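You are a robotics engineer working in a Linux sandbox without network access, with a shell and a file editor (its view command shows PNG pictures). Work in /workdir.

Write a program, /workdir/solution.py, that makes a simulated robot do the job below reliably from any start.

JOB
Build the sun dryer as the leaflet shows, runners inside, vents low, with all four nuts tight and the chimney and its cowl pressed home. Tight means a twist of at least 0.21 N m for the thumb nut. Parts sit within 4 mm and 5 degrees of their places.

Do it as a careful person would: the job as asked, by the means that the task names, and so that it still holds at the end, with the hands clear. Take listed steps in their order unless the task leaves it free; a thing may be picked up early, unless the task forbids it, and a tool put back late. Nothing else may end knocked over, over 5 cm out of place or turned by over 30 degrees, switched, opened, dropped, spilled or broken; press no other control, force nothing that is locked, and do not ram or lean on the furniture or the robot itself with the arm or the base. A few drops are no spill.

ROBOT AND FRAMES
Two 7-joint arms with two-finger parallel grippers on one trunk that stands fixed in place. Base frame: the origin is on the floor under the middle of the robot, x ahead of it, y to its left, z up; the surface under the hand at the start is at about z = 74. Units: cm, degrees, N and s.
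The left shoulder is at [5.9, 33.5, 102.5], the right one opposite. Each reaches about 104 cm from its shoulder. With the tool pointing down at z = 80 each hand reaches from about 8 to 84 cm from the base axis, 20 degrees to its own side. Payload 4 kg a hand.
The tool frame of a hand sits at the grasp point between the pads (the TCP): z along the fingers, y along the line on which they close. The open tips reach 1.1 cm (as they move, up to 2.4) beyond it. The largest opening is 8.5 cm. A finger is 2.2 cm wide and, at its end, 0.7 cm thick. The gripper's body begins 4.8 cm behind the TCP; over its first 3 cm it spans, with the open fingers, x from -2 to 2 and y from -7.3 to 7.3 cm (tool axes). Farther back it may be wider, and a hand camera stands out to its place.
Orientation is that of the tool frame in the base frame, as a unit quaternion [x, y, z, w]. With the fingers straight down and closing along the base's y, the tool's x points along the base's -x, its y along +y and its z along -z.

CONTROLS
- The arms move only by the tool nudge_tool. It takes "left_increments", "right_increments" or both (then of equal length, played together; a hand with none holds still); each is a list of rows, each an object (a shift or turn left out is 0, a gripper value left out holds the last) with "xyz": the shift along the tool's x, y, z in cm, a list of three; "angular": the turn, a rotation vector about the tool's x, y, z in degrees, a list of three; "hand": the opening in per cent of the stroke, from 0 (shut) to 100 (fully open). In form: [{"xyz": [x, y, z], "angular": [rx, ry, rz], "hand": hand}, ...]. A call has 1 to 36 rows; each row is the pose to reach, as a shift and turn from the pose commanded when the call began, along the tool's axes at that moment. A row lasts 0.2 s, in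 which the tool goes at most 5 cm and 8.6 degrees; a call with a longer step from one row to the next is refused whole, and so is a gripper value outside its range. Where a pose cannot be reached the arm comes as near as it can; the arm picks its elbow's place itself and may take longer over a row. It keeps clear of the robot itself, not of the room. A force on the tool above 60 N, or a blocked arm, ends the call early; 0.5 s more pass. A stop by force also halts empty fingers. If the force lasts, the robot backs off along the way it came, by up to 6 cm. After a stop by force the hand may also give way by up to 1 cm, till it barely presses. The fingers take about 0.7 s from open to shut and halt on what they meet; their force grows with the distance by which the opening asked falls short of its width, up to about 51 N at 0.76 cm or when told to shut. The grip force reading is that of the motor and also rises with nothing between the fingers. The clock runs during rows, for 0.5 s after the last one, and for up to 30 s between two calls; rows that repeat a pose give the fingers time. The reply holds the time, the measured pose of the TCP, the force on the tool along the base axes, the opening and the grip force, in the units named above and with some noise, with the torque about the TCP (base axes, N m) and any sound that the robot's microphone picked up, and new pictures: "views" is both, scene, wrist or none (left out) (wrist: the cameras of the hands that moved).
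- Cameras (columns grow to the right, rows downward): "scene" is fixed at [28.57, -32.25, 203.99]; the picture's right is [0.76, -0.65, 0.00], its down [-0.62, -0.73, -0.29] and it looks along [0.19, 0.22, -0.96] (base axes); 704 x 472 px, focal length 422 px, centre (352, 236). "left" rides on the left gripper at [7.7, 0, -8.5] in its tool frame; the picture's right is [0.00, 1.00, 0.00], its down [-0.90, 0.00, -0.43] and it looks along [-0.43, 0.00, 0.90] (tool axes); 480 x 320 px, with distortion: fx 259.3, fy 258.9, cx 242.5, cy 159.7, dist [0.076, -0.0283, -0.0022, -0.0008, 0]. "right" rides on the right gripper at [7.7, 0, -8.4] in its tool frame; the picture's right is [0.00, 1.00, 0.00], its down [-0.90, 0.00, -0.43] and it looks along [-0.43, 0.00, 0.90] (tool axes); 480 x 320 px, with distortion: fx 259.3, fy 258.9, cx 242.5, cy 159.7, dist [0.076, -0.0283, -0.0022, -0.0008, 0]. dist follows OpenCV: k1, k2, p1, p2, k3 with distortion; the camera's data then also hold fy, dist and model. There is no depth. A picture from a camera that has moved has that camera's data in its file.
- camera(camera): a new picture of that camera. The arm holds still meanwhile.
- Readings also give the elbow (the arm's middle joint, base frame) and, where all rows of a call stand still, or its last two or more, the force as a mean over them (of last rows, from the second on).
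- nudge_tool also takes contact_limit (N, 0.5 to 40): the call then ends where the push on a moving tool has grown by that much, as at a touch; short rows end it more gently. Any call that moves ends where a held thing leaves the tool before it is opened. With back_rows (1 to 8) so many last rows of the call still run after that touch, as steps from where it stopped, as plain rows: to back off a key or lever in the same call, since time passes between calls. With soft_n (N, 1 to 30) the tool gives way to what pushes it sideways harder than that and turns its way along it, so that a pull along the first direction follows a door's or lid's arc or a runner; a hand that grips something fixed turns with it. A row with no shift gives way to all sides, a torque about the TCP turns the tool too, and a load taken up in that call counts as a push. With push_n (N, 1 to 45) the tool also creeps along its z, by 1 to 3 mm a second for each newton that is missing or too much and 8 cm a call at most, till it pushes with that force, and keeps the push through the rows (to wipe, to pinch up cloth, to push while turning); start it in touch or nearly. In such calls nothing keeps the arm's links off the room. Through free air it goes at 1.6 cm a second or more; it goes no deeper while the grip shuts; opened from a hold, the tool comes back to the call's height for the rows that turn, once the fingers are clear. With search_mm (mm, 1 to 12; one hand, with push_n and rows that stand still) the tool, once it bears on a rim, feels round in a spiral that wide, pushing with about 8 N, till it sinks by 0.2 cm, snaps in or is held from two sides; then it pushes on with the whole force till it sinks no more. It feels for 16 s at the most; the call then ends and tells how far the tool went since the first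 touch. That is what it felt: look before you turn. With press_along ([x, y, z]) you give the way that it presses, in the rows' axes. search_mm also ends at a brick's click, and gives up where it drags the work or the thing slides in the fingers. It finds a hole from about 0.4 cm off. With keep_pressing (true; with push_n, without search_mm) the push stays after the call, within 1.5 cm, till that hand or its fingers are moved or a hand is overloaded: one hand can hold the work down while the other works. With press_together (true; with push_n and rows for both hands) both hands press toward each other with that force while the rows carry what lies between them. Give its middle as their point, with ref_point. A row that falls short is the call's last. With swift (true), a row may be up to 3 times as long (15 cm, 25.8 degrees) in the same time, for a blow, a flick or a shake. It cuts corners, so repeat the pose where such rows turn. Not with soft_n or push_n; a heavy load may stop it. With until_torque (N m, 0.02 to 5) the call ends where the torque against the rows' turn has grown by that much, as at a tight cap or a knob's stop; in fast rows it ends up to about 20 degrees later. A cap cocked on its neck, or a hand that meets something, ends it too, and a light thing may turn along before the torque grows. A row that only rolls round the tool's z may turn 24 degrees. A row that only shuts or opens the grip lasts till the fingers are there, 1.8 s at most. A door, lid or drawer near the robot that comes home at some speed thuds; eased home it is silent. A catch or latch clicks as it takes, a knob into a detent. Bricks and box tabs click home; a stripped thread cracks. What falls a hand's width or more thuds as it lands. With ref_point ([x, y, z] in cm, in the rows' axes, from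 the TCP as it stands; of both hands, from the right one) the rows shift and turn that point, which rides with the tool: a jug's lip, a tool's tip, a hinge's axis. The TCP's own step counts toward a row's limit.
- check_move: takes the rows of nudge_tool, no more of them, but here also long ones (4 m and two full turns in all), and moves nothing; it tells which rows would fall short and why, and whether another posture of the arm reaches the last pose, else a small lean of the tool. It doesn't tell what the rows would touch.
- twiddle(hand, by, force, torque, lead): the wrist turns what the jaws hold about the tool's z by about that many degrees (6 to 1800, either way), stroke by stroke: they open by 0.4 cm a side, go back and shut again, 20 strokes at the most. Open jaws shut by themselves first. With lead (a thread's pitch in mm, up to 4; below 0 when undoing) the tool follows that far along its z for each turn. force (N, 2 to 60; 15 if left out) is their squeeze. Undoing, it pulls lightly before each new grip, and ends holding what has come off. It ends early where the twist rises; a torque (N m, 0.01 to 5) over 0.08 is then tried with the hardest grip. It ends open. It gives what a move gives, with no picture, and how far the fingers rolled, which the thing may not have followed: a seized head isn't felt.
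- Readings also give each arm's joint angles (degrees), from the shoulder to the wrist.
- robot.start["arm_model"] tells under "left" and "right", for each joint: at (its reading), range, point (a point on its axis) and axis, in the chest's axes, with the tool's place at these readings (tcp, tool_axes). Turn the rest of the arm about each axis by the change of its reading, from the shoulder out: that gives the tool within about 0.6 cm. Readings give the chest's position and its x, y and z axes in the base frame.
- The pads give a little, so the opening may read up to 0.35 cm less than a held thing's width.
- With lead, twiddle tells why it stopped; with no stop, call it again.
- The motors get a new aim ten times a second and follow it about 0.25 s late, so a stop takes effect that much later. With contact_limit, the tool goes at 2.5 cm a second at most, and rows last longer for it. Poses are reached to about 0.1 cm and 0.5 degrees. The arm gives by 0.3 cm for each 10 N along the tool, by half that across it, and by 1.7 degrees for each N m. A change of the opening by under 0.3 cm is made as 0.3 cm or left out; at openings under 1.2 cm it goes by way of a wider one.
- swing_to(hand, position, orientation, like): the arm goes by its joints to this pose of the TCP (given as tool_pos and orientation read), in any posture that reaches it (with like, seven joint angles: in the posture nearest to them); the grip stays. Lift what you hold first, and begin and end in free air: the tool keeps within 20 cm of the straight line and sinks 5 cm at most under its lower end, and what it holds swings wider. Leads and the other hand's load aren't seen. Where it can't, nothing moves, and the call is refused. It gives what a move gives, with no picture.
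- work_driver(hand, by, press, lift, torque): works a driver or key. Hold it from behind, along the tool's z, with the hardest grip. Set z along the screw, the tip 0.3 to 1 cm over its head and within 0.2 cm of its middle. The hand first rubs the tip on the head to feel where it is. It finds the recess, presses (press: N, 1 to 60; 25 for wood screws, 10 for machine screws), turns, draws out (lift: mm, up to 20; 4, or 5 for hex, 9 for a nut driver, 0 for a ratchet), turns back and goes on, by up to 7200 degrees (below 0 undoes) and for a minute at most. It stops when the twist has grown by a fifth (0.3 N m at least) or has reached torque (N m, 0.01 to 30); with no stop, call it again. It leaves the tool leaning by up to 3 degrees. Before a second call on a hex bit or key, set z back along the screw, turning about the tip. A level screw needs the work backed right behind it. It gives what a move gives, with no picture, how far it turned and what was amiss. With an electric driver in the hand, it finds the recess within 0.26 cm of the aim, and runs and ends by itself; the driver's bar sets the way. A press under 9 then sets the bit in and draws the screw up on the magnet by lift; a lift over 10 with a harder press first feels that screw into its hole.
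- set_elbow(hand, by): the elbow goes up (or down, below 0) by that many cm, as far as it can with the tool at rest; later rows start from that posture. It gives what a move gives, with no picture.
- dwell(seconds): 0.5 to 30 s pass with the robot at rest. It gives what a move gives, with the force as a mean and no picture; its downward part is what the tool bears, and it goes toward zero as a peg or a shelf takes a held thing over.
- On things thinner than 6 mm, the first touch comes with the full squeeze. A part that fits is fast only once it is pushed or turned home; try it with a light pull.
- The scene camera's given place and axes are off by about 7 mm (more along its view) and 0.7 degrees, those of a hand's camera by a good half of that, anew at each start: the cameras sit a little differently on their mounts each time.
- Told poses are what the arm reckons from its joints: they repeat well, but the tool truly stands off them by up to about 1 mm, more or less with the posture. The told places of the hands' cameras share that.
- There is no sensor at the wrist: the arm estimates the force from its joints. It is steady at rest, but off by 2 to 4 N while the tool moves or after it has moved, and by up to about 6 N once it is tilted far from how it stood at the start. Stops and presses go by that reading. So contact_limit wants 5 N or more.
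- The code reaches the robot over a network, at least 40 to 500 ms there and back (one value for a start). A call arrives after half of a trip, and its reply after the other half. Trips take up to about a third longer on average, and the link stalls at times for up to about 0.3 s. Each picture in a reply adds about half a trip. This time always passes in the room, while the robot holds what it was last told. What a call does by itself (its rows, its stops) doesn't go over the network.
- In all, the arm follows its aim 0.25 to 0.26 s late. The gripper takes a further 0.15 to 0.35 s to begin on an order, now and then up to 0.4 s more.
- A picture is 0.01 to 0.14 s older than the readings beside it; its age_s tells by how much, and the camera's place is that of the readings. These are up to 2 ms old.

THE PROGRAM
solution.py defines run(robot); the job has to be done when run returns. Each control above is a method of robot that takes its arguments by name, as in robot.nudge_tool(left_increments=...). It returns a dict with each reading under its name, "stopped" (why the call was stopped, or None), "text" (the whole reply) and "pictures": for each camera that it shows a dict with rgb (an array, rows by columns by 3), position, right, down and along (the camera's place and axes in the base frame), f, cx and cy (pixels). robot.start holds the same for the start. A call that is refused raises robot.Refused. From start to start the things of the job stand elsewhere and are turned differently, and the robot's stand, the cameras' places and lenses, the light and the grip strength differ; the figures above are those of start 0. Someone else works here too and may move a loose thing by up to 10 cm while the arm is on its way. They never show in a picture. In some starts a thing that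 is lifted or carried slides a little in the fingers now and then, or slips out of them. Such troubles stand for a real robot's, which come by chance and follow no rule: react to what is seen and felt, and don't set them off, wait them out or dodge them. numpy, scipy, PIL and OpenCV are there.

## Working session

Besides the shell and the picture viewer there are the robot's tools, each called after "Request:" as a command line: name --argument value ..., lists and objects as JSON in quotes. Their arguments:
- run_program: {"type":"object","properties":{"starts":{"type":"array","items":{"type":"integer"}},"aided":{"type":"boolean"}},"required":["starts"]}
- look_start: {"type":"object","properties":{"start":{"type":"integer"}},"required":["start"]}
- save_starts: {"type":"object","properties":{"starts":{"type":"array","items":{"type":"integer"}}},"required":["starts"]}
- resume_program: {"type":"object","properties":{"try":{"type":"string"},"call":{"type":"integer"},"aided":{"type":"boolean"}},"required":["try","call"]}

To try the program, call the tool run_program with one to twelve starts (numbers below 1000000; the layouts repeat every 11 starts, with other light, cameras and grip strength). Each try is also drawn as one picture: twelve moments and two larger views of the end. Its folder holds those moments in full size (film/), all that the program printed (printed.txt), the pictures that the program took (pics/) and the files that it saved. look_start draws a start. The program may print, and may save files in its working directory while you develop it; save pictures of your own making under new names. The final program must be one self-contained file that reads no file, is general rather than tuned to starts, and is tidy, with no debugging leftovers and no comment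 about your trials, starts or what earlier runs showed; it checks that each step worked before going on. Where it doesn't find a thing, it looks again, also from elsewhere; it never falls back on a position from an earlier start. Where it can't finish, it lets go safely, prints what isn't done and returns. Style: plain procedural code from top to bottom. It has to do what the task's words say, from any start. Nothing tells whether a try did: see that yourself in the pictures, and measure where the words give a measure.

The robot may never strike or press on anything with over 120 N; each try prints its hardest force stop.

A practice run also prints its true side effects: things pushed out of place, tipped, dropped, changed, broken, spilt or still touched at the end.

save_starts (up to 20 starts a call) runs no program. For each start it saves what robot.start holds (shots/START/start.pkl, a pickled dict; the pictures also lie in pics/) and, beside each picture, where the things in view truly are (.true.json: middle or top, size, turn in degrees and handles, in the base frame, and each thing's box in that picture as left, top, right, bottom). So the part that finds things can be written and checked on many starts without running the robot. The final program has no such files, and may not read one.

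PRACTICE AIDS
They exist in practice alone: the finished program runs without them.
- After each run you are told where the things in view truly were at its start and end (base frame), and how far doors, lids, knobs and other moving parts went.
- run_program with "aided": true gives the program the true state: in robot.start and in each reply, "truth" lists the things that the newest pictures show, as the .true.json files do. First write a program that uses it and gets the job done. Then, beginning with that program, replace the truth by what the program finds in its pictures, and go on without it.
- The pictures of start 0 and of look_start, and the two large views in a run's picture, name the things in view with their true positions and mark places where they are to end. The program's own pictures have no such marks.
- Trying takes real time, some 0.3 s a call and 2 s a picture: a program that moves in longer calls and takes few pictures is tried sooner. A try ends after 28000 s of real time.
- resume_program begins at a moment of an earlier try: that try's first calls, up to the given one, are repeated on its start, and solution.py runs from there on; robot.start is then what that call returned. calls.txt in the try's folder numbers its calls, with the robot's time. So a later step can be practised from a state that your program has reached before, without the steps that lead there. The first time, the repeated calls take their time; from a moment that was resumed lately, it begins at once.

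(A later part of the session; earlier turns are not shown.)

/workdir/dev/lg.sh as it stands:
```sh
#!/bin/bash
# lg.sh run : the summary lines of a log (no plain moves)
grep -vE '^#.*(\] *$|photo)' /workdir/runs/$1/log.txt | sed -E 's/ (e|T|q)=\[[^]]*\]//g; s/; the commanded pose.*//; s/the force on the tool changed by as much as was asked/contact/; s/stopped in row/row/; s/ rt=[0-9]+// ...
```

```bash
cd /workdir; cat dev/src/60_survey.py dev/src/40_vision.py; cat dev/tools.py dev/debug.py
```

```text
# ---------------------------------------------------------------- the survey

# Views for the left hand: the point looked at, distance, heading and dip. The right hand has them mirrored.
MIDLINE = -10
VIEWS = (((50, 2), 44, 0, 75), ((72, 16), 44, 0, 65), ((66, 44), 46, 35, 70), ((43, 44), 46, 45, 85), ((34, 14), 46, 30, 90))
BASE_VIEWS = ((34, 110, 88), (32, 190, 80))
STEADY = (0.05, 0.05, 0.05, 0.1, 0.1, 0.1)  # how far a camera may be from where its arm reckons


def virtual_shot(hand, pose):
    """A shot as the hand would take it from this pose, without the picture."""
    tools = {hand: pose, OTHER[hand]: tool_pose(OTHER[hand])}
    return {**S["last shot"][hand], "told": pose @ S["mount"][hand], "tools": tools, "wobble": np.eye(4),
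            "widths": {hand: FULL_OPENING, OTHER[hand]: opening_of(OTHER[hand])}}


def best_views(hand, subjects, target, distances, dips, taken=()):
    """Tool poses from which the hand sees much of the subjects, the best first; unlike the views already taken."""
    views = []
    for distance, dip, yaw in itertools.product(distances, dips, range(0, 360, 30)):
        pose = viewpoint(hand, target, distance, yaw, dip)
        joints, cost = best_posture(hand, pose)
        if joints is None or room_from_other_arm(hand, joints) < 5 or clearance(hand, pose, FULL_OPENING) < 2.5:
            continue
        shot = virtual_shot(hand, pose)
        counts = [len(visible_edges(shot, subject, S["things"])[0]) for subject in subjects]
        sight = unit(target - eye_pose(shot)[:3, 3])
        novelty = min([40] + [angle(sight, target - eye_pose(other)[:3, 3]) for other in taken])
        trip = max(apart(pose, tool_pose(hand))[0] / 4, abs(joints[6] - reading(hand, "joint angles")[6]) / 8)
        views.append((np.mean(np.log(np.add(counts, 1) / distance)) + novelty / 30 - 0.1 * cost - 0.012 * trip, pose))
    return sorted(views, key=lambda view: -view[0])


def look_at(subjects, target, hands=HANDS, distances=(28, 38), dips=(45, 65, 90), taken=()):
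    """A shot of the subjects by a free hand; None if no hand gets a view."""
    views = [(merit, hand, pose) for hand in hands if not held(hand) for merit, pose in best_views(hand, subjects, target, distances, dips, taken)[:3]]
    for _, hand, pose in sorted(views, key=lambda view: -view[0]):
        try:
            travel(hand, pose, FULL_OPENING, make_way=False)
            return photo(hand)
        except Trouble:
            pass
    return None


def middle_of(things):
    return np.mean([apply(where(thing), thing["shape"]["bounds"][0, :3]) for thing in things], 0)


def around(point, radius):
    return point[0] - radius, point[0] + radius, point[1] - radius, point[1] + radius


def sweep(hand, views):
    shots = []
    for point, distance, yaw, dip in views:
        try:
            travel(hand, viewpoint(hand, np.r_[point, S["table"]], distance, yaw * MIRROR[hand][1, 1], dip), FULL_OPENING)
            shots.append(photo(hand))
        except Trouble:
            pass
    return shots


def sweep_table(hand):
    return sweep(hand, [((x, MIDLINE + y * MIRROR[hand][1, 1]), *rest) for (x, y), *rest in VIEWS])


def find_base(shots):
    """Finds the base, with its x to the robot's right, and by it how the cameras truly sit on the hands."""
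    base = make_thing("base", shift(0, 0, S["table"] + BASE_HEIGHT))
    for move, _ in matches(shots, [base], [], WORK_AREA, range(-180, 0, 4), 1):
        base["pose"] = move @ base["pose"]
        fit(shots, [([base], (1, 1, 0.03, 0.1, 0.1, 3))], [], (12, 8, 5, 3, 2, 2), STEADY, (0.4, 0.4, 0.4, 1, 1, 1))
    if base.get("seen", 0) < 0.7:
        raise Trouble("the base is not to be seen")
    return base


def standing(kind, y=0.0, z=0.0, lean=0.0):
    return make_thing(kind, shift(0, y, S["table"] + z) @ turn(X, lean))


def kit():
    """The things to be found, as rigid groups, in the order in which they are best searched for."""
    posts = [standing("post", y, 2.6) for y in (-7.8, -2.6, 2.6, 7.8)]
    walls = [standing("end wall", y, 0.8, -3) for y in (5.1, 1.7)] + [standing("vented wall", y, 0.8) for y in (-1.7, -5.1)]
    return ([[standing(kind)] for kind in ("lid", "heat plate", "screen", "screen", "leaflet")] + [posts, walls]
            + [[standing(kind)] for kind in ("nut stand", "block", "nut", "nut", "nut", "nut", "chimney", "cowl", "thermometer")])


def add_rack(row):
    """Adds the rack in which a row of things stands, and measures each of them by itself."""
    along = (row[0]["pose"] - row[-1]["pose"])[:3, 3]
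    feet = np.mean([thing["pose"][:3, 3] for thing in row], 0)
    rack = make_thing(row[0]["kind"].split()[-1] + " rack", frame(np.r_[feet[:2], S["table"]], Z, np.cross(along, Z)))
    for thing in row:
        thing["rack"] = rack
    S["things"].append(rack)


def find(group, shots):
    """Finds a group of things in the shots, or failing that in closer ones, and adds it to what is known."""
    found = locate(shots, group)
    if len(group) > 1:
        for move, _ in matches(shots, group, S["things"], WORK_AREA, range(0, 360, 6), 1):
            guess = group if found else [{**thing, "pose": move @ thing["pose"]} for thing in group]
            S["things"] += guess
            for _ in range(0 if found and group[0]["merit"] > 0.9 else 2):
                shots += filter(None, [look_at(guess, middle_of(guess), dips=(55, 70), taken=shots[-1:])])
                found = False
            S["things"] = without(S["things"], guess)
            found = found or locate(shots, group, around(middle_of(guess), 8))
    if found:
        S["things"] += group
        if len(group) > 1:
            add_rack(group)
            for thing in group:
                measure(shots, thing)
    return found


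def survey():
    """Looks the table over with both hands and notes what stands where."""
    S["things"] = [{"kind": "unknown", "shape": shape(box(*WORK_AREA, 0, 17)), "pose": shift(0, 0, S["table"])}]
    shots = []
    for hand in HANDS:
        shots += sweep_table(hand)
        find_table(shots)
        centre = matches(shots, [make_thing("base", shift(0, 0, S["table"] + BASE_HEIGHT))], [], WORK_AREA, range(0, 180, 6), 1)
        shots += sweep(hand, [(move[:2, 3], *view) for move, _ in centre for view in BASE_VIEWS])
    S["things"] = [find_base(shots)]
    S["base"] = S["things"][0]
    S["base"]["placed"] = True
    for group in kit():
        find(group, shots)


def search_near(group, shots=()):
    """Looks for things that are not where they were taken to be, round about there. Says whether they were found."""
    shots, middle = list(shots), middle_of(group)
    racks = [(thing["rack"], inv(thing["pose"]) @ thing["rack"]["pose"]) for thing in group[:1] if "rack" in thing]
    for distances in ((26, 34), (34, 42), (44,)):
        shots += filter(None, [look_at(group, middle, distances=distances, dips=(50, 65, 85), taken=shots)])
        if len(shots) > 1 and locate(shots, group, around(middle, 14)):
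            for rack, seat in racks:
                rack["pose"] = frame((group[0]["pose"] @ seat)[:3, 3] * [1, 1, 0] + S["table"] * Z, Z, (group[0]["pose"] @ seat)[:3, 0])
            return True
    return False


def search_table(kind):
    """Looks all over the table for a part of this kind, with one hand after the other, then closely round the dryer."""
    shots, group = [], [standing(kind)]
    for hand in HANDS:
        if not held(hand):
            shots += sweep_table(hand)
            if shots and find(group, shots):
                return True
    group = [make_thing(kind, raised(S["base"]["pose"], WALL_HEIGHT))]
    if search_near(group, shots):
        S["things"] += group
    return among(group[0], S["things"])


# ---------------------------------------------------------------- measuring in pictures
# A shot is a picture with the tool's pose. A thing is a dict with its shape, its pose and, while it is carried,
# the hand that holds it; the pose is then in the frame of that tool.

CONTRAST = np.array([[0.3, 0.3, 0.2], [1.0, -1.0, 0.0], [0.35, 0.35, -0.7]], np.float32)


def among(thing, things):
    return any(thing is other for other in things)


def without(things, left_out):
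    return [thing for thing in things if not among(thing, left_out)]


def told_pose(picture):
    return frame(picture["position"], np.array(picture["along"]), np.array(picture["right"]))


def make_shot(hand, picture, tools, widths):
    rgb = picture["rgb"].astype(np.float32)
    lens = (picture["f"], picture.get("fy", picture["f"]), picture["cx"], picture["cy"], *picture.get("dist", np.zeros(5)))
    return {"hand": hand, "rgb": rgb, "contrast": cv2.GaussianBlur(rgb @ CONTRAST.T, (0, 0), 0.6), "lens": lens,
            "told": tools[hand] @ S["mount"][hand], "tools": tools, "widths": widths, "wobble": np.eye(4)}


def eye_pose(shot):
    return shot["told"] @ S["mount error"][shot["hand"]] @ shot["wobble"]


def to_pixels(shot, points):
    """Pixels of points in the camera's frame; those out of sight land outside the picture."""
    fx, fy, cx, cy, k1, k2, p1, p2, k3 = shot["lens"]
    depth = np.maximum(points[..., 2], 1e-3)
    x, y = points[..., 0] / depth, points[..., 1] / depth
    r2 = x * x + y * y
    radial = np.where(r2 < 2, 1 + r2 * (k1 + r2 * (k2 + r2 * k3)), 1e3)
    return np.stack([fx * (x * radial + 2 * p1 * x * y + p2 * (r2 + 2 * x * x)) + cx - 0.5,
                     fy * (y * radial + 2 * p2 * x * y + p1 * (r2 + 2 * y * y)) + cy - 0.5], -1)


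def project(shot, points):
    return to_pixels(shot, apply(inv(eye_pose(shot)), points))


def inside(shot, pixels, margin):
    rows, columns = shot["rgb"].shape[:2]
    return (pixels > margin).all(-1) & (pixels < np.array([columns, rows]) - 1 - margin).all(-1)


def sample(image, pixels):
    grid = pixels.astype(np.float32).reshape(len(pixels), -1, 2)
    values = cv2.remap(image, grid, None, cv2.INTER_LINEAR, borderMode=cv2.BORDER_REPLICATE)
    return values.reshape(pixels.shape[:-1] + image.shape[2:])


def pose_in(shot, thing):
    return shot["tools"][thing["hand"]] @ thing["pose"] if thing.get("hand") else thing["pose"]


def hidden(shot, points, things, grow=0.1):
    """Which points are hidden by these things or by the hands."""
    eye = eye_pose(shot)[:3, 3]
    screens = [(pose_in(shot, thing), thing["shape"], grow) for thing in things]
    screens += [(tool, hand_shape(shot["widths"][hand], hand != shot["hand"]), 0.1) for hand, tool in shot["tools"].items()]
    result = np.zeros(len(points), bool)
    for pose, body, margin in screens:
        back = inv(pose)
        own_points, own_eye = apply(back, points), apply(back, eye)
        behind = ~result & blocked(own_points, own_eye, body["bounds"], margin)
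        if behind.any():
            result[behind] = blocked(own_points[behind], own_eye, body["solids"], margin)
    return result


def visible_edges(shot, thing, others):
    """The thing's edge samples that the shot shows: points and tangents in its frame, and which are outlines."""
    pose = pose_in(shot, thing)
    eye = apply(inv(pose), eye_pose(shot)[:3, 3])
    rows = thing["shape"]["edges"]
    points, tangents, radius = rows[:, :3].copy(), rows[:, 3:6], rows[:, 12]
    limb = radius != 0
    if limb.any():
        to_eye = (eye - points[limb]) * [1, 1, 0]
        cos = np.minimum(np.abs(radius[limb]) / np.maximum(np.linalg.norm(to_eye, axis=1), 1e-6), 1)[:, None]
        points[limb] += (np.abs(radius[limb, None]) * cos * unit(to_eye)
                         + radius[limb, None] * np.sqrt(1 - cos ** 2) * np.cross(Z, unit(to_eye)))
    sight = unit(eye - points)
    facing = np.stack([(rows[:, 6:9] * sight).sum(1), (rows[:, 9:12] * sight).sum(1)], 1)
    outline = limb | ((facing.max(1) > 0.05) & (facing.min(1) <= 0.03))
    keep = (outline | (facing.min(1) > 0.25)) & (np.abs((tangents * sight).sum(1)) < 0.98)
    keep &= inside(shot, project(shot, apply(pose, points)), 5)
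    if keep.any():
        keep[keep] = ~blocked(points[keep], eye, thing["shape"]["solids"], -0.02)
        keep[keep] = ~hidden(shot, apply(pose, points[keep] + 0.3 * sight[keep]), without(others, [thing]))
    return points[keep], tangents[keep], outline[keep]


def match_edges(shot, pixels, normals, reach):
    """For each pixel the offset along its normal to the likeliest edge, and that edge's contrast."""
    steps = np.arange(-reach - 1, reach + 1.01, 0.5)
    along = np.stack([-normals[:, 1], normals[:, 0]], 1)
    grid = (pixels[:, None, None] + steps[None, :, None, None] * normals[:, None, None]
            + np.array([-1, 0, 1])[None, None, :, None] * along[:, None, None])
    profile = sample(shot["contrast"], grid).mean(2)
    slope = np.linalg.norm(profile[:, 2:] - profile[:, :-2], axis=2)
    peak = (slope[:, 1:-1] >= slope[:, :-2]) & (slope[:, 1:-1] >= slope[:, 2:])
    score = peak * np.sqrt(slope[:, 1:-1]) * np.exp(-0.5 * (steps[2:-2] / (0.8 * reach)) ** 2)
    best, row = score.argmax(1) + 1, np.arange(len(pixels))
    before, top, after = slope[row, best - 1], slope[row, best], slope[row, best + 1]
    fine = np.clip(0.5 * (before - after) / np.minimum(before - 2 * top + after, -1e-6), -1, 1)
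    return steps[best + 1] + 0.5 * fine, top * (score.max(1) > 0)


def edge_terms(shot, thing, samples, reach):
    """Offsets of the matched edges, their contrast, the points in the camera's frame and how the offsets change as these move."""
    points, tangents, _ = samples
    view = inv(eye_pose(shot)) @ pose_in(shot, thing)
    seen = apply(view, points)
    pixels = to_pixels(shot, seen)
    along = unit(to_pixels(shot, seen + 0.01 * tangents @ view[:3, :3].T) - pixels)
    normals = np.stack([along[:, 1], -along[:, 0]], 1)
    slope = np.stack([((to_pixels(shot, seen + 0.001 * axis) - pixels) * normals).sum(1) for axis in (X, Y, Z)], 1) / 0.001
    return *match_edges(shot, pixels, normals, reach), seen, slope


def leverage(points, slope, pivot):
    """How the offsets change as the points are shifted along and turned about the pivot's axes."""
    slope = slope @ pivot[:3, :3]
    return np.c_[slope, np.cross(apply(inv(pivot), points), slope)]


def fit(shots, loose, others=(), reaches=(8, 5, 3, 2, 2), wobble=None, mount=None, anchors=()):
    """Moves rigid groups of things, given as (things, play), till their edges lie on those in the shots.

    A play is how far a pose may be off, along and about the axes of the table or of the tool that holds it. With
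    wobble each shot's camera but the first may be off by such a play too, and with mount the cameras on their mounts.
    Anchors are measured but stay put. Each thing notes the share of its outline that was seen.
    """
    blocks = [(group, play, np.eye(4) if group[0].get("hand") else shift(group[0]["pose"][:3, 3])) for group, play in loose]
    blocks += [([shot], wobble, None) for shot in shots[1:] if wobble] + [([hand], mount, None) for hand in HANDS if mount]
    stiffness = np.array([1 / np.maximum(np.r_[play[:3], np.radians(play[3:])], 1e-5) ** 2 for _, play, _ in blocks]).ravel()
    things = list({id(thing): thing for group in [anchors] + [group for group, _ in loose] for thing in group}.values())
    others = without(others, things) + things
    drift = np.zeros(len(stiffness))
    for round_, reach in enumerate(reaches):
        if round_ % 2 == 0:
            pairs = [(shot, thing, visible_edges(shot, thing, others)) for shot in shots for thing in things
                     if not among(thing, shot.get("disregard", ()))]
        rows, offsets, weights = [], [], []
        found = {id(thing): np.zeros(2) for thing in things}
        for shot, thing, samples in pairs:
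            if not len(outline := samples[2]):
                continue
            offset, contrast, seen, slope = edge_terms(shot, thing, samples, reach)
            row = np.zeros((len(offset), len(blocks), 6))
            for i, (group, _, pivot) in enumerate(blocks):
                if among(thing, group):
                    row[:, i] = leverage(seen, slope, inv(eye_pose(shot)) @ pose_in(shot, {**thing, "pose": pivot}))
                elif group == [shot["hand"]] or (among(shot, group) and thing.get("hand") != shot["hand"]):
                    row[:, i] = -leverage(seen, slope, np.eye(4))
            rows.append(row.reshape(len(offset), -1))
            offsets.append(offset)
            weights.append(np.clip((contrast - 1.5) / 8, 0, 1) * np.where(outline, 1, 0.5 if reach <= 3 else 0.1))
            found[id(thing)] += (outline & (contrast > 3) & (np.abs(offset) < 1)).sum(), outline.sum()
        for thing in things:
            thing.update(seen=found[id(thing)][0] / (found[id(thing)][1] + 4), shown=found[id(thing)][1])
        if not rows or not blocks:
            break
        rows, offsets, weights = np.vstack(rows), np.concatenate(offsets), np.concatenate(weights)
        step = np.zeros(len(stiffness))
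        for scale in np.geomspace(0.6 * reach, 0.2 * reach, 6):
            weight = weights / (1 + ((offsets - rows @ step) / scale) ** 2) ** 2 * 4 / reach ** 2
            step = np.linalg.solve((rows.T * weight) @ rows + np.diag(stiffness), (rows.T * weight) @ offsets - stiffness * drift)
        drift += step
        for (group, _, pivot), change in zip(blocks, map(twist, step.reshape(-1, 6))):
            for member in group:
                if pivot is not None:
                    member["pose"] = pivot @ change @ inv(pivot) @ member["pose"]
                elif member in HANDS:
                    S["mount error"][member] = S["mount error"][member] @ change
                else:
                    member["wobble"] = member["wobble"] @ change


def share_seen(things):
    return np.average([thing["seen"] for thing in things], weights=[thing["shown"] + 0.1 for thing in things])


import glob,pickle,os,sys
import numpy as np
np.set_printoptions(precision=3,suppress=True,linewidth=200)
SRC=''.join(open(f).read() for f in sorted(glob.glob('/workdir/dev/src/*.py')))
exec(compile(SRC,'SRC','exec'),globals())
S['mount error']={h:np.eye(4) for h in HANDS}
S['mount']={h:frame(np.array([7.686,0,-8.455]),np.array([-0.43,0,0.903]),Y) for h in HANDS}
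S['green']={h:np.array([98.,122,95]) for h in HANDS}
K6=np.array([1,1,1,57.3,57.3,57.3])
def load(path):
    d=pickle.load(open(path+'.pkl','rb')); r=d['r']; h=d['hand']
    tools={}
    if 'mount' in d: S['mount']=d['mount']
    for k in HANDS:
        T=shift(r[k+'_tool_pos']); T[:3,:3]=Rotation.from_quat(r[k+'_orientation']).as_matrix(); tools[k]=T
    s=make_shot(h,d['pic'],tools,{k:r[k+'_grip_width'] for k in HANDS}); s['name']=os.path.basename(path); s['truth']=d['truth']; s['d']=d
    return s
def draw(shot,things,others=(),sc=3,crop=None,flip=True,gamma=0.8):
    im=cv2.resize(shot['rgb'][:,:,::-1].astype(np.uint8),None,fx=sc,fy=sc,interpolation=cv2.INTER_CUBIC)
    im=(255*(im/255.)**gamma).astype(np.uint8)
    allp=[]
    for t in things:
        P,T,o=visible_edges(shot,t,list(others)+list(things))
        if not len(P): continue
        px=(project(shot,apply(pose_in(shot,t),P))+0.5)*sc-0.5
        allp.append(px)
        for p,k in zip(px,o): cv2.circle(im,tuple(np.round(p*16).astype(int)),16,(255,0,255) if k else (255,255,0),-1,cv2.LINE_AA,4)
    if crop is not None and allp:
        c=(np.vstack(allp).min(0)+np.vstack(allp).max(0))/2
        im=cv2.getRectSubPix(im,crop,tuple(map(float,c)))
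    if flip: im=np.ascontiguousarray(im[::-1,::-1])
    cv2.putText(im,shot.get('name',''),(5,18),0,0.6,(0,255,255),2)
    return im
def sheet(ims,cols,out='/workdir/view/a.png'):
    ims=list(ims)
    while len(ims)%cols: ims.append(ims[0]*0)
    cv2.imwrite(out,np.vstack([np.hstack(ims[i:i+cols]) for i in range(0,len(ims),cols)]))
def rectify(shot,T,x0,x1,y0,y1,res,grid=1,gamma=0.8):
    xs=np.arange(x0,x1,1/res); ys=np.arange(y1,y0,-1/res)
    P=np.stack(list(np.meshgrid(xs,ys))+[np.zeros((len(ys),len(xs)))],-1)
    px=project(shot,apply(T,P)).astype(np.float32)
    im=cv2.remap(shot['rgb'][:,:,::-1].astype(np.uint8),px,None,cv2.INTER_CUBIC)
    im=(255*(im/255.)**gamma).astype(np.uint8)
    for x in np.arange(np.ceil(x0/grid)*grid,x1,grid):
        cv2.putText(im,'%g'%x,(int((x-x0)*res)-4,12),0,0.4,(0,255,255),1)
        for y in np.arange(np.ceil(y0/grid)*grid,y1,grid): cv2.circle(im,(int(round((x-x0)*res)),int(round((y1-y)*res))),1,(255,255,0),-1)
    for y in np.arange(np.ceil(y0/grid)*grid,y1,grid): cv2.putText(im,'%g'%y,(1,int((y1-y)*res)+4),0,0.4,(0,255,255),1)
    return im
def shapefit(shots,build,p0,free,reaches=(4,3,2,2,2),others=(),wob=None):
    """build(p)->list of things; fits the named parameters by finite differences"""
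    p=dict(p0)
    for reach in reaches:
        J=[];r=[];w=[]
        for si,s in enumerate(shots):
            th=build(p); alt=[build({**p,k:p[k]+1e-4}) for k in free]
            for i,t in enumerate(th):
                if t.get('only in',s) is not s: continue
                P,T,o=visible_edges(s,t,list(others)+th)
                if not len(P): continue
                W=apply(pose_in(s,t),P); px=project(s,W); al=unit(project(s,apply(pose_in(s,t),P+0.01*T))-px); n=np.c_[al[:,1],-al[:,0]]
                off,c=match_edges(s,px,n,reach); j=np.zeros((len(P),len(free)))
                for k,a in enumerate(alt):
                    P2,_,_=visible_edges(s,a[i],list(others)+a)
                    if len(P2)==len(P): j[:,k]=((project(s,apply(pose_in(s,a[i]),P2))-px)*n).sum(1)/1e-4
                    else: c=c*0
                J.append(j); r.append(off); w.append(np.clip((c-1.5)/8,0,1)*np.where(o,1,0.5))
        J=np.vstack(J); r=np.concatenate(r); w=np.concatenate(w); x=np.zeros(len(free))
        for sc in np.geomspace(0.6*reach,0.2*reach,6):
            ww=w/(1+((r-J@x)/sc)**2)**2
            H=(J.T*ww)@J+np.eye(len(free))*1; x=np.linalg.solve(H,(J.T*ww)@r)
        for k,d in zip(free,x): p[k]+=d
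    sd=0.4*np.sqrt(np.diag(np.linalg.inv(H)))
    print('  '.join('%s=%.3f(%.3f)'%(k,p[k],s) for k,s in zip(free,sd)),'| med',np.median(abs(r[w>0.3])).round(3))
    return p

def start_of(n):
    d=pickle.load(open(f'/workdir/shots/{n}/start.pkl','rb')); learn_arms(d); S.update(readings=d,things=[],table=74.0); return d
def restore(s):
    d=s['d']; S['mount']=d['mount']; S['mount error']=dict(d['err']); S['table']=d['table']; S['readings']=d['r']
    S['things']=[{**t,'shape':SHAPES[t['kind']]} for t in d['things'] if t['kind'] in SHAPES]; return S['things']
start_of(0)

KINDS={'dryer base':('base',1.2),'corner post':('post',-5.8),'end wall':('end wall',-5.5),'vented wall':('vented wall',-5.5),'heat plate':('heat plate',-1.4),'drying screen':('screen',-1.4),'glazed lid':('lid',-1.85),'thermometer':('thermometer',-1.7),'thumb nut':('nut',-0.85)}
def true_things(truths):
    out=[]
    for tr in truths:
        for t in tr or []:
            k,dz=KINDS[t['name']]
            P=shift(np.array(t['centre'],float))@turn(Z,t['yaw'])@shift(0,-0.39*(k=='end wall'),dz)
            if not any(o['kind']==k and np.linalg.norm(o['pose'][:3,3]-P[:3,3])<0.5 for o in out): out.append({**make_thing(k,P),'tilt':t.get('tilt')})
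    return out
def survey_data(n,run='007'):
    shots=[load(f[:-4]) for f in sorted(glob.glob(f'/workdir/runs/{run}_start{n}/s*.pkl'))]
    restore(shots[0]); S['things']=[]
    return shots,true_things([s['truth'] for s in shots])

PAL=np.array([(60,110,60),(30,60,130),(80,220,240),(0,0,0),(0,0,255),(255,255,255)],np.uint8)
def classim(s):
    c=colour_classes(s); im=PAL[c]; im[c<0]=(160,80,160); return cv2.resize(np.ascontiguousarray(im[::-1,::-1]),None,fx=2,fy=2,interpolation=0)

def state(n):
    start_of(n); r=S['readings']
    d,truth=pickle.load(open(f'/workdir/view/state{n}.pk','rb')); S.update(d); S['readings']=r
    for t in S['things']: t['shape']=SHAPES[t['kind']]
    if not any(t['kind']=='end wall' for t in S['things']):
        import json
        row=sorted([t for t in truth if t['kind'].endswith('wall')],key=lambda t:t['pose'][0,3])
        for t in row: t['pose']=frame(t['pose'][:3,3],Z,row[0]['pose'][:3,0])
        S['things']+=row; add_rack(row)
    if not any(t['kind']=='screen' for t in S['things']): S['things']+=[t for t in truth if t['kind']=='screen']
    return truth
def log(*a,**k): print(*a,**k)

def ckpt(run,name,shot=None):
    d,a,b=pickle.load(open(f'/workdir/runs/{run}/state_{name}.pk','rb')); S.update(d)
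    if 'readings' not in d: S['readings']=pickle.load(open(f'/workdir/runs/{run}/s{b:03d}.pkl','rb'))['r']
    for t in S['things']: t['shape']=SHAPES[t['kind']]
# ---- dev-only instrumentation
import pickle as _pk, time as _time, traceback as _tb, os as _os
np.set_printoptions(precision=2,suppress=True,linewidth=200)
_T0=_time.time(); _N=[0,0]
def log(*a,**k):
    with open('log.txt','a') as f: print(*a,file=f,**k)
_command=command
def command(name,**k):
    want=None
    for h in HANDS:
        if h+'_increments' in k:
            row=k[h+'_increments'][-1]; want=tool_pose(h)@shift(row.get('xyz',[0,0,0]))@turn(row.get('angular',[0,0,0]))
    try: r=_command(name,**k)
    except Trouble as e:
        log('REFUSED',name,e); raise
    _N[0]+=1
    h='left' if 'left_increments' in k else 'right' if 'right_increments' in k else k.get('hand')
    st=[f.name for f in _tb.extract_stack()[:-1] if f.name not in('_run_module_as_main','_run_code','command','follow','move','<module>','run','<lambda>','<genexpr>','<listcomp>')][-3:]
    if name=='camera': _N.append(r); del _N[2:-1]
    elif h in HANDS and 'left_tool_pos' in r:
        o={a:b for a,b in k.items() if not a.endswith('increments') and a not in('hand','position','orientation','like')}
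        e='' if want is None else 'e=%s'%np.r_[(tool_pose(h)-want)[:3,3],rotvec(tool_pose(h)@inv(want))].round(2).tolist()
        log(f"#{_N[0]} t={r['t']} rt={_time.time()-_T0:.0f} {'/'.join(st)} {h[0]} {name[:5]} n={len(k.get(h+'_increments',[]))} {o or ''} p={r[h+'_tool_pos']} {e} F={r[h+'_wrist_force']} T={r[h+'_wrist_torque']} w={r[h+'_grip_width']} q={np.round(r[h+'_joint angles']).astype(int).tolist()} {r['stopped'] or ''}",
            *[l for l in r['text'].split('\n') if not l.startswith(('left_','right_','t:','chest','stopped','left joints allow','right joints allow'))])
    return r
_photo=photo
def photo(hand):
    s=_photo(hand); _N[1]+=1; r=_N[-1]; s['name']='s%03d'%_N[1]
    _pk.dump(dict(pic=r['pictures'][hand],hand=hand,r={k:v for k,v in S['readings'].items() if k not in('pictures','text','truth','arm_model')},truth=r.get('truth'),
        mount=S['mount'],err=S['mount error'],table=S['table'],things=[{k:v for k,v in t.items() if k in('kind','pose','hand','placed','gripped')} for t in S['things']]),open(s['name']+'.pkl','wb'))
    log(f"#{_N[0]} photo {hand} {s['name']}")
    return s
K6=np.array([1,1,1,57.3,57.3,57.3])
def checkpoint(name):
    d={k:v for k,v in S.items() if k not in('robot','readings')}; d['readings']={k:v for k,v in S['readings'].items() if k not in('pictures','truth','arm_model')}
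    _pk.dump((d,_N[0],_N[1]),open(f'state_{name}.pk','wb')); log('CHECKPOINT',name,'call',_N[0])
def resume(robot,path):
    d,_N[0],_N[1]=_pk.load(open('/workdir/runs/'+path,'rb')); S.update(d); S['robot']=robot; S.setdefault('heard','')
    S['readings']=robot.start if 'left_tool_pos' in robot.start else _command('dwell',seconds=0.5)
    for t in S['things']:
        if t['kind'] in SHAPES: t['shape']=SHAPES[t['kind']]
def inventory():
    for t in S['things']: log(t['kind'],where(t)[:3,3],'yaw %.1f tip %.1f seen %.2f'%(heading(where(t)),tipped(t),t.get('seen',0)),'placed' if t.get('placed') else '')
```

```bash
cd /workdir; cat dev/src/50_arm.py
```

```text
# ---------------------------------------------------------------- the arms

JOINT_LIMITS = np.array([175, 126, 175, 145, 175, 117, 175.0])
MIRROR = {"left": np.eye(4), "right": np.diag([1.0, -1, 1, 1])}


def learn_arms(start):
    """Takes the shoulder's place and the links' lengths from the arm model; the right arm mirrors the left."""
    model = start["arm_model"]["left"]
    points = np.array(model["point"])
    S["shoulder"] = points[0] * [1, 1, 0] + np.array(start["chest position"]) + points[1] * Z
    S["links"] = [np.linalg.norm(a - b) for a, b in ((points[1], points[3]), (points[3], points[5]), (points[5], model["tcp"]))]


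def spin(axis, degrees):
    return Rotation.from_rotvec(np.outer(degrees, axis), degrees=True).as_matrix()


def forward(hand, joints):
    """Tool poses for rows of joint angles, and the shoulder, elbow, wrist and TCP for each."""
    q = np.atleast_2d(joints)
    upper = spin(Z, -q[:, 0]) @ spin(Y, q[:, 1])
    fore = upper @ spin(Z, q[:, 2]) @ spin(Y, q[:, 3])
    tool = fore @ spin(Z, q[:, 4]) @ spin(Y, q[:, 5]) @ spin(Z, q[:, 6] + 180)
    links = [np.tile(S["shoulder"], (len(q), 1))] + [length * axes[:, :, 2] for length, axes in zip(S["links"], (upper, fore, tool))]
    line = np.cumsum(np.stack(links, 1), 1)
    poses = np.tile(np.eye(4), (len(q), 1, 1))
    poses[:, :3, :3], poses[:, :3, 3] = tool, line[:, 3]
    return MIRROR[hand] @ poses @ MIRROR[hand], line @ MIRROR[hand][:3, :3]


@functools.lru_cache(maxsize=20000)
def postures(hand, entries):
    """Joint angles that reach the pose with these entries, for a range of elbow places, and how awkward each is."""
    pose = MIRROR[hand] @ np.reshape(entries, (4, 4)) @ MIRROR[hand]
    upper, fore, tool = S["links"]
    to_wrist = pose[:3, 3] - tool * pose[:3, 2] - S["shoulder"]
    reach = np.linalg.norm(to_wrist)
    if not 25 < reach < upper + fore - 0.6:
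        return np.zeros((0, 7)), np.zeros(0)
    bend = np.degrees(np.arccos((reach ** 2 - upper ** 2 - fore ** 2) / (2 * upper * fore)))
    lift = np.arccos((upper ** 2 + reach ** 2 - fore ** 2) / (2 * upper * reach))
    up, inward, ahead = frame(np.zeros(3), to_wrist, Z)[:3, :3].T
    swivel = np.arange(-10, 76, 5.0)
    elbow = np.cos(lift) * ahead + np.sin(lift) * (np.outer(np.cos(np.radians(swivel)), up) - np.outer(np.sin(np.radians(swivel)), inward))
    q1, q2 = -np.degrees(np.arctan2(elbow[:, 1], elbow[:, 0])), np.degrees(np.arccos(elbow[:, 2]))
    axes = spin(Z, -q1) @ spin(Y, q2)
    forearm = np.einsum("nji,nj->ni", axes, to_wrist - upper * elbow)
    q3, q4 = np.degrees(np.arctan2(forearm[:, 1], forearm[:, 0])), np.full(len(swivel), bend)
    wrist = (axes @ spin(Z, q3) @ spin(Y, q4)).transpose(0, 2, 1) @ pose[:3, :3] @ np.diag([-1, -1, 1])
    q = np.c_[q1, q2, q3, q4, np.degrees(np.c_[np.arctan2(wrist[:, 1, 2], wrist[:, 0, 2]), np.arccos(wrist[:, 2, 2].clip(-1, 1)),
                                               np.arctan2(wrist[:, 2, 1], -wrist[:, 2, 0])])]
    room = np.c_[JOINT_LIMITS - np.abs(q), q[:, 5] - 5, q[:, 3] - 5]
    cost = ((swivel - 10) / 40) ** 2 + (np.maximum(0, 1 - room / [25, 20, 25, 20, 40, 20, 45, 25, 30]) ** 2).sum(1) * 3
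    cost += max(0, (16 + np.degrees(lift) - angle(to_wrist, Z)) / 10) ** 2  # an upright upper arm may flip over
    fine = (room > 5).all(1)
    return q[fine], cost[fine]


def best_posture(hand, pose, near=None):
    """The easiest joint angles for the pose (close to near, if given) and their cost; None if it is out of reach."""
    q, cost = postures(hand, tuple(pose.round(4).flat))
    if near is not None and len(q):
        cost = cost + 1e3 * (np.abs(q - near).max(1) > 100)
    return (q[cost.argmin()], cost.min()) if len(q) and cost.min() < 1e3 else (None, np.inf)


def strain(hand, poses):
    """How awkward the arm is at worst along these neighbouring poses; infinite where it cannot follow them."""
    q, worst = None, 0
    for pose in poses:
        q, cost = best_posture(hand, pose, q)
        worst = max(worst, cost)
        if q is None:
            break
    return worst


def command(name, **arguments):
    try:
        reply = getattr(S["robot"], name)(**arguments)
    except S["robot"].Refused as refusal:
        raise Trouble(f"{name} was refused: {refusal}") from None
    if "left_tool_pos" in reply:
        S["readings"] = reply
    S["heard"] += reply["text"].partition("heard:")[2].partition("\n")[0]
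    return reply


def reading(hand, name):
    return np.array(S["readings"][f"{hand}_{name}"], float)


def opening_of(hand):
    return float(reading(hand, "grip_width"))


def tool_pose(hand):
    pose = shift(reading(hand, "tool_pos"))
    pose[:3, :3] = Rotation.from_quat(reading(hand, "orientation")).as_matrix()
    return pose


def held(hand):
    return next((thing for thing in S["things"] if thing.get("hand") == hand), None)


def where(thing):
    return tool_pose(thing["hand"]) @ thing["pose"] if thing.get("hand") else thing["pose"]


def gap_between(pose_a, shape_a, pose_b, shape_b):
    """The distance between two shapes, if it is under a few cm."""
    gap = 99
    relative = inv(pose_a) @ pose_b
    for move, mine, theirs in ((relative, shape_a, shape_b), (inv(relative), shape_b, shape_a)):
        points = apply(move, theirs["points"])
        near = ((points > mine["points"].min(0) - 4) & (points < mine["points"].max(0) + 4)).all(1)
        if near.any():
            gap = min(gap, distances(points[near], mine["solids"]).min())
    return gap


def clearance(hand, pose, width, load=None, ignore=(), with_other_hand=False):
    """The room that the hand, and a load given as (pose in the tool, shape), have at this pose."""
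    obstacles = [(where(thing), thing["shape"]) for thing in without(S["things"], ignore) if thing.get("hand") != hand]
    if with_other_hand:
        obstacles.append((tool_pose(OTHER[hand]), hand_shape(opening_of(OTHER[hand]))))
    middles = np.array([apply(place, body["bounds"][0, :3]) for place, body in obstacles])
    halves = np.array([np.abs(place[:3, :3]) @ body["bounds"][0, 3:6] for place, body in obstacles])
    gap = 99
    for place, body in [(pose, hand_shape(width))] + ([(pose @ load[0], load[1])] if load else []):
        points = apply(place, body["points"])
        low, high = points.min(0), points.max(0)
        gap = min(gap, low[2] - S["table"])
        for i in np.flatnonzero(((middles - halves < high + 3) & (middles + halves > low - 3)).all(1)):
            gap = min(gap, gap_between(place, body, *obstacles[i]))
    return gap


def room_from_other_arm(hand, joints, other_joints=None):
    """Roughly the least gap between this arm, at any of these postures, and the other one, as it stands or as given."""
    def beads(side, q):
        poses, line = forward(side, q)
        points = [line[:, i] + (line[:, i + 1] - line[:, i]) * share for i in range(3) for share in (0.25, 0.5, 0.75, 1)]
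        points += [poses[:, :3, :] @ point for point in ((6, 0, -10, 1), (4, 0, -16, 1), (0, 3.5, -5, 1), (0, -3.5, -5, 1))]
        return np.concatenate(points)
    mine, theirs = beads(hand, joints), beads(OTHER[hand], reading(OTHER[hand], "joint angles") if other_joints is None else other_joints)
    return np.linalg.norm(mine[:, None] - theirs[None], axis=2).min() - 11


def between(start, goal, step=4.0, degrees=7.5):
    """Poses in even steps along the straight way; the last is the goal."""
    distance, turned = apart(start, goal)
    count = int(max(1, np.ceil(distance / step), np.ceil(turned / degrees)))
    way = rotvec(inv(start) @ goal)
    return [shift((goal[:3, 3] - start[:3, 3]) * i / count) @ start @ turn(way, i / count) for i in range(1, count + 1)]


def follow(hand, poses, width=None, **options):
    """Runs the tool through the poses. Gives the reason if it was stopped on the way."""
    while len(poses):
        back = inv(tool_pose(hand))
        poses = [pose for a, b in zip([tool_pose(hand)] + poses, poses) for pose in between(a, b, 4.9, 8.4)]
        rows = []
        for pose in poses[:36]:
            if rows and np.linalg.norm(rotvec(back @ pose)) > 165:
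                break
            rows.append({"xyz": (back @ pose)[:3, 3].tolist(), "angular": rotvec(back @ pose).tolist()})
            if width is not None:
                rows[-1]["hand"] = float(np.clip(100 * width / FULL_OPENING, 0, 100))
        stopped = command("nudge_tool", **{hand + "_increments": rows}, **options)["stopped"]
        if stopped:
            return stopped
        poses = poses[len(rows):]
    return None


def move(hand, goal, step=4.0, degrees=7.5, **options):
    return follow(hand, between(tool_pose(hand), goal, step, degrees), **options)


def set_opening(hand, width):
    move(hand, tool_pose(hand), width=width)
    return opening_of(hand)


def joint_way(hand, start, start_joints, goal, goal_joints):
    """Tool poses in row-sized steps as the joints go evenly from one posture to the other, and those postures."""
    shares = np.linspace(0, 1, 241)
    joints = start_joints + np.outer(shares, goal_joints - start_joints)
    poses, _ = forward(hand, joints)
    slip = inv(poses[0]) @ start
    travel = np.linalg.norm(np.diff(poses[:, :3, 3], axis=0), axis=1) / 4.3
    turning = Rotation.from_matrix(poses[:-1, :3, :3].transpose(0, 2, 1) @ poses[1:, :3, :3]).magnitude() / np.radians(7.6)
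    progress = np.r_[0, np.cumsum(np.maximum(travel, turning))]
    count = int(progress[-1] + apart(poses[0], start)[0] / 2) + 1
    picks = np.minimum(np.searchsorted(progress, progress[-1] * np.arange(1, count) / count), 240)
    return [poses[i] @ twist(untwist(slip) * (1 - shares[i])) for i in picks] + [goal], joints[list(picks) + [240]]


def overhead(hand, pose, height, joints):
    """A pose above this one at that height, drawn in toward the shoulder as far as need be, and its posture."""
    if pose[2, 3] >= height:
        return pose, joints
    inward = (apply(MIRROR[hand], S["shoulder"]) - pose[:3, 3]) * [1, 1, 0]
    for pull in (0, 2, 4, 7, 10, 14):
        above = shift(unit(inward) * pull) @ raised(pose, height - pose[2, 3])
        q, _ = best_posture(hand, above, joints)
        if q is not None:
            return above, q
    return None, None


def paced(hand, poses, width, load, needed):
    """The way through the poses, with short steps where there is little room; None if there is less than needed."""
    legs, room = list(zip(poses, poses[1:])), []
    for a, b in legs:
        room.append(min(clearance(hand, pose, width, load, with_other_hand=True) for pose in between(a, b, 2.5, 5)))
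        if room[-1] < needed:
            return None
    return [pose for i, (a, b) in enumerate(legs) for pose in (between(a, b, 1.5, 4) if min(room[max(i - 1, 0):i + 2]) < 3 else [b])]


def plan_way(hand, goal, width):
    """A free way to the goal: the poses up, across and down, the posture across and the room left to the other arm."""
    start, start_joints = tool_pose(hand), reading(hand, "joint angles")
    goal_joints, _ = best_posture(hand, goal)
    if goal_joints is None:
        return None
    if start_joints[1] < 0 and abs(start_joints[2]) > 90:
        start_joints[:3] = start_joints[0] % 360 - 180, -start_joints[1], start_joints[2] % 360 - 180
    thing = held(hand)
    load = (thing["pose"], thing["shape"]) if thing else None
    room = np.array([clearance(hand, end, width, load) for end in (start, goal)])
    highest = max(start[2, 3], goal[2, 3])
    heights = [0, highest] + [z for z in S["table"] + np.arange(14, 46, 3.0) if z > highest + 1]
    for margin, height in itertools.product((2.0, 0.2), heights):
        needed = np.minimum(margin, room - 0.15)
        (first, q1), (second, q2) = overhead(hand, start, height, start_joints), overhead(hand, goal, height, goal_joints)
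        if first is None or second is None or (load and height < highest):
            continue
        across, joints = joint_way(hand, first, q1, second, q2)
        across = paced(hand, [first] + across, width, load, 2.0)
        up = across and ([] if first is start else paced(hand, [start] + between(start, first), width, load, needed[0]))
        down = across and ([] if second is goal else paced(hand, [second] + between(second, goal), width, load, needed[1]))
        if up is not None and down is not None:
            return (up, across, down), q2, room_from_other_arm(hand, np.vstack([joints, goal_joints]))
    return None


def travel(hand, goal, width=None, make_way=True):
    """Takes the tool to the goal, round everything that is known; the other arm makes way if it has to."""
    if twisted(hand) and not held(hand):
        park(hand)
    if width and width < opening_of(hand) - 0.5 and clearance(hand, goal, opening_of(hand)) < 2:
        set_opening(hand, width)
    widest = max(opening_of(hand), width or 0)
    plan = plan_way(hand, goal, widest)
    if (plan is None or plan[2] < 4) and make_way and not parked(OTHER[hand]):
        park(OTHER[hand])
        plan = plan_way(hand, goal, widest)
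    if plan is None or plan[2] < 0:
        raise Trouble(f"no free way for the {hand} hand")
    (up, across, down), posture, _ = plan
    stopped = follow(hand, up + across + down, width)
    if not stopped and not arrived(hand, goal):
        stopped = swing(hand, across[-1], posture) or follow(hand, down)
    if stopped or not arrived(hand, goal):
        raise Trouble(f"the {hand} hand did not get there ({stopped})")


def arrived(hand, goal):
    distance, turned = apart(tool_pose(hand), goal)
    return distance < 0.6 and turned < 2


def twisted(hand):
    """Whether the elbow has wandered far from where the plans take it to be."""
    planned, _ = best_posture(hand, tool_pose(hand))
    return planned is not None and abs(planned[2] - reading(hand, "joint angles")[2]) > 65


def swing(hand, goal, posture):
    return command("swing_to", hand=hand, position=goal[:3, 3].tolist(), like=posture.tolist(),
                   orientation=Rotation.from_matrix(goal[:3, :3]).as_quat().tolist())["stopped"]


def parking_place(hand):
    return apply(MIRROR[hand], (48, 46, S["table"] + 32))


def parked(hand):
    return np.linalg.norm(tool_pose(hand)[:3, 3] - parking_place(hand)) < 3


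def park(hand):
    """Puts the hand high up on its own side, turned no more than it need be."""
    roll = reading(hand, "joint angles")[6]
    choices = [shift(parking_place(hand)) @ turn(Z, yaw) @ DOWN for yaw in range(0, 360, 20)]
    choices = [(pose, *best_posture(hand, pose)) for pose in choices]
    goal = min(choices, key=lambda c: np.inf if c[1] is None else c[2] + abs(c[1][6] - roll) / 90)[0]
    plan = plan_way(hand, goal, opening_of(hand))
    if plan is None:
        move(hand, raised(tool_pose(hand), 8), contact_limit=12)
        plan = plan_way(hand, goal, opening_of(hand))
    if plan is None or follow(hand, sum(plan[0], [])) or ((twisted(hand) or not arrived(hand, goal)) and swing(hand, goal, plan[1])):
        raise Trouble(f"the {hand} hand cannot get out of the way")


def photo(hand):
    picture = command("camera", camera=hand)["pictures"][hand]
    S["last shot"][hand] = make_shot(hand, picture, {side: tool_pose(side) for side in HANDS}, {side: opening_of(side) for side in HANDS})
    return S["last shot"][hand]


def viewpoint(hand, target, distance, yaw, dip):
    """The tool pose from which the hand's camera looks at the target, heading by yaw and dip degrees downward."""
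    axes = (turn(Z, yaw) @ turn(Y, dip))[:3, :3]
    return frame(target - distance * axes[:, 0], axes[:, 0], axes[:, 1]) @ inv(S["mount"][hand])


def begin(robot):
    start = robot.start
    S.update(robot=robot, readings=start, things=[], table=74.0, heard="")
    learn_arms(start)
    S["mount"] = {hand: inv(tool_pose(hand)) @ told_pose(start["pictures"][hand]) for hand in HANDS}
    S["mount error"] = {hand: np.eye(4) for hand in HANDS}
    S["last shot"] = {}
    S["green"] = {hand: np.array([98.0, 122, 95]) for hand in HANDS}
```

```bash
cd /workdir; dev/lg.sh 020_start13 210 | sed -n '/STEP DONE end wall/,$p' | head -70
```

```text
STEP DONE end wall
CHECKPOINT 2 call 137
PLAN vented wall right 0.6 slant 5 0
pre-grasp vented wall 0.6075949367088608 75.0 [-0.03 -0.07 -0. 3.49 0.13 0.14]
second look 0.8085106382978723 137.0 [ 0.02 -0.63 -0.01 0.57 -0.59 0.21]
in hand 2 0.89 122.0 [ 0.24 -0.02 0.07 0.04 -1.7 -0.2 ] host 0.98 all 0.83 [ 0.02 0.03 -0.02 -0.02 -0.02 -0.09]
lowered None [-0. -0.01 0.19 0.15 -0.52 -0.17]
placed 0.92 48.0 [ 0. -0.01 -0.02 0.04 -0.04 0. ]
PLAN vented wall right 0.4 slant 5 0
pre-grasp vented wall 0.9518072289156626 79.0 [-0.05 -0.54 -0.01 1.1 -0.41 0.25]
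in hand 2 0.90 124.0 [-0.15 -0.02 0.27 -0.02 -0.52 -0.16] host 0.88 all 0.77 [-0.04 -0.06 -0.04 -0. -0. -0.08]
#174 t=376.1 advance/install/lower r nudge n=22 p=[40.77, -14.42, 93.36] F=[-0.9, 1.5, 1.3] w=0.6 row 11 (right hand): contact
lowered row 11 (right hand): contact
TROUBLE the vented wall did not go in
in hand 2 0.23 114.0 [ 0.34 -0. -0.2 -0. 2.17 -0.01] host 0.75 all 0.73 [-0.05 0.12 0.02 0.01 0.02 0.13]
#183 t=398.8 advance/install/lower r nudge n=21 p=[40.93, -14.63, 93.36] F=[-0.3, -1.4, -1.0] w=0.6 row 10 (right hand): contact
lowered row 10 (right hand): contact
TROUBLE the vented wall did not go in
in hand 2 0.30 135.0 [-0.19 -0. -0.24 0. -0.11 0. ] host 0.58 all 0.62 [-0.01 -0.05 -0.01 0.02 0.01 0.07]
#191 t=412.7 advance/install/lower r nudge n=21 p=[40.85, -14.74, 92.07] F=[-0.8, -0.6, 2.5] w=0.6 row 12 (right hand): contact
lowered row 12 (right hand): contact
TROUBLE the vented wall did not go in
in hand 2 0.29 151.0 [-0.78 0. 1.09 0.02 1.1 0. ] host 0.69 all 0.75 [ 0.06 -0.06 -0.03 0. -0.02 -0.08]
#200 t=435.4 advance/install/lower r nudge n=21 p=[40.73, -15.55, 92.23] F=[-1.4, -0.5, 2.3] w=0.6 row 14 (right hand): contact
lowered row 14 (right hand): contact
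TROUBLE the vented wall did not go in
in hand 2 0.29 157.0 [-0.13 0.01 1.01 -0.01 -2.34 0.07] host 0.47 all 0.66 [-0. 0.02 -0.01 -0.01 -0.02 -0.15]
#209 t=454.6 advance/install/lower r nudge n=21 p=[40.76, -15.79, 92.32] F=[-0.7, -1.3, 2.0] w=0.6 row 16 (right hand): contact
lowered row 16 (right hand): contact
TROUBLE the vented wall did not go in
in hand 2 0.26 169.0 [-0.06 0. 0.53 0.01 -1.7 -0.01] host 0.54 all 0.70 [ 0.01 0.08 0.01 0. -0.02 0.13]
#217 t=470.0 advance/install/lower r nudge n=21 p=[40.84, -15.94, 92.46] F=[-0.8, -2.4, 1.7] w=0.6 row 17 (right hand): contact
lowered row 17 (right hand): contact
TROUBLE the vented wall did not go in
in hand 2 0.66 130.0 [ 0.02 0. 0.21 -0.01 -0.22 -0.01] host 0.62 all 0.76 [-0.08 -0. 0.01 0.01 0. -0.06]
#225 t=486.3 advance/install/lower r nudge n=21 p=[40.89, -15.81, 92.47] F=[-0.9, -0.6, 2.9] w=0.6 row 17 (right hand): contact
lowered row 17 (right hand): contact
TROUBLE the vented wall did not go in
in hand 2 0.31 159.0 [-1.22 0. 0.79 -0.02 3.34 -0. ] host 0.69 all 0.75 [ 0.03 -0.01 0. 0.01 0.02 0. ]
#234 t=510.1 advance/install/lower r nudge n=21 p=[40.89, -16.96, 92.42] F=[-1.2, 2.1, 3.1] w=0.6 row 19 (right hand): contact
lowered row 19 (right hand): contact
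TROUBLE the vented wall did not go in
#238 t=525.8 put_away r nudge n=10 p=[77.73, -25.44, 90.74] F=[-1.7, 0.1, 0.7] w=0.6 row 8 (right hand): contact
```

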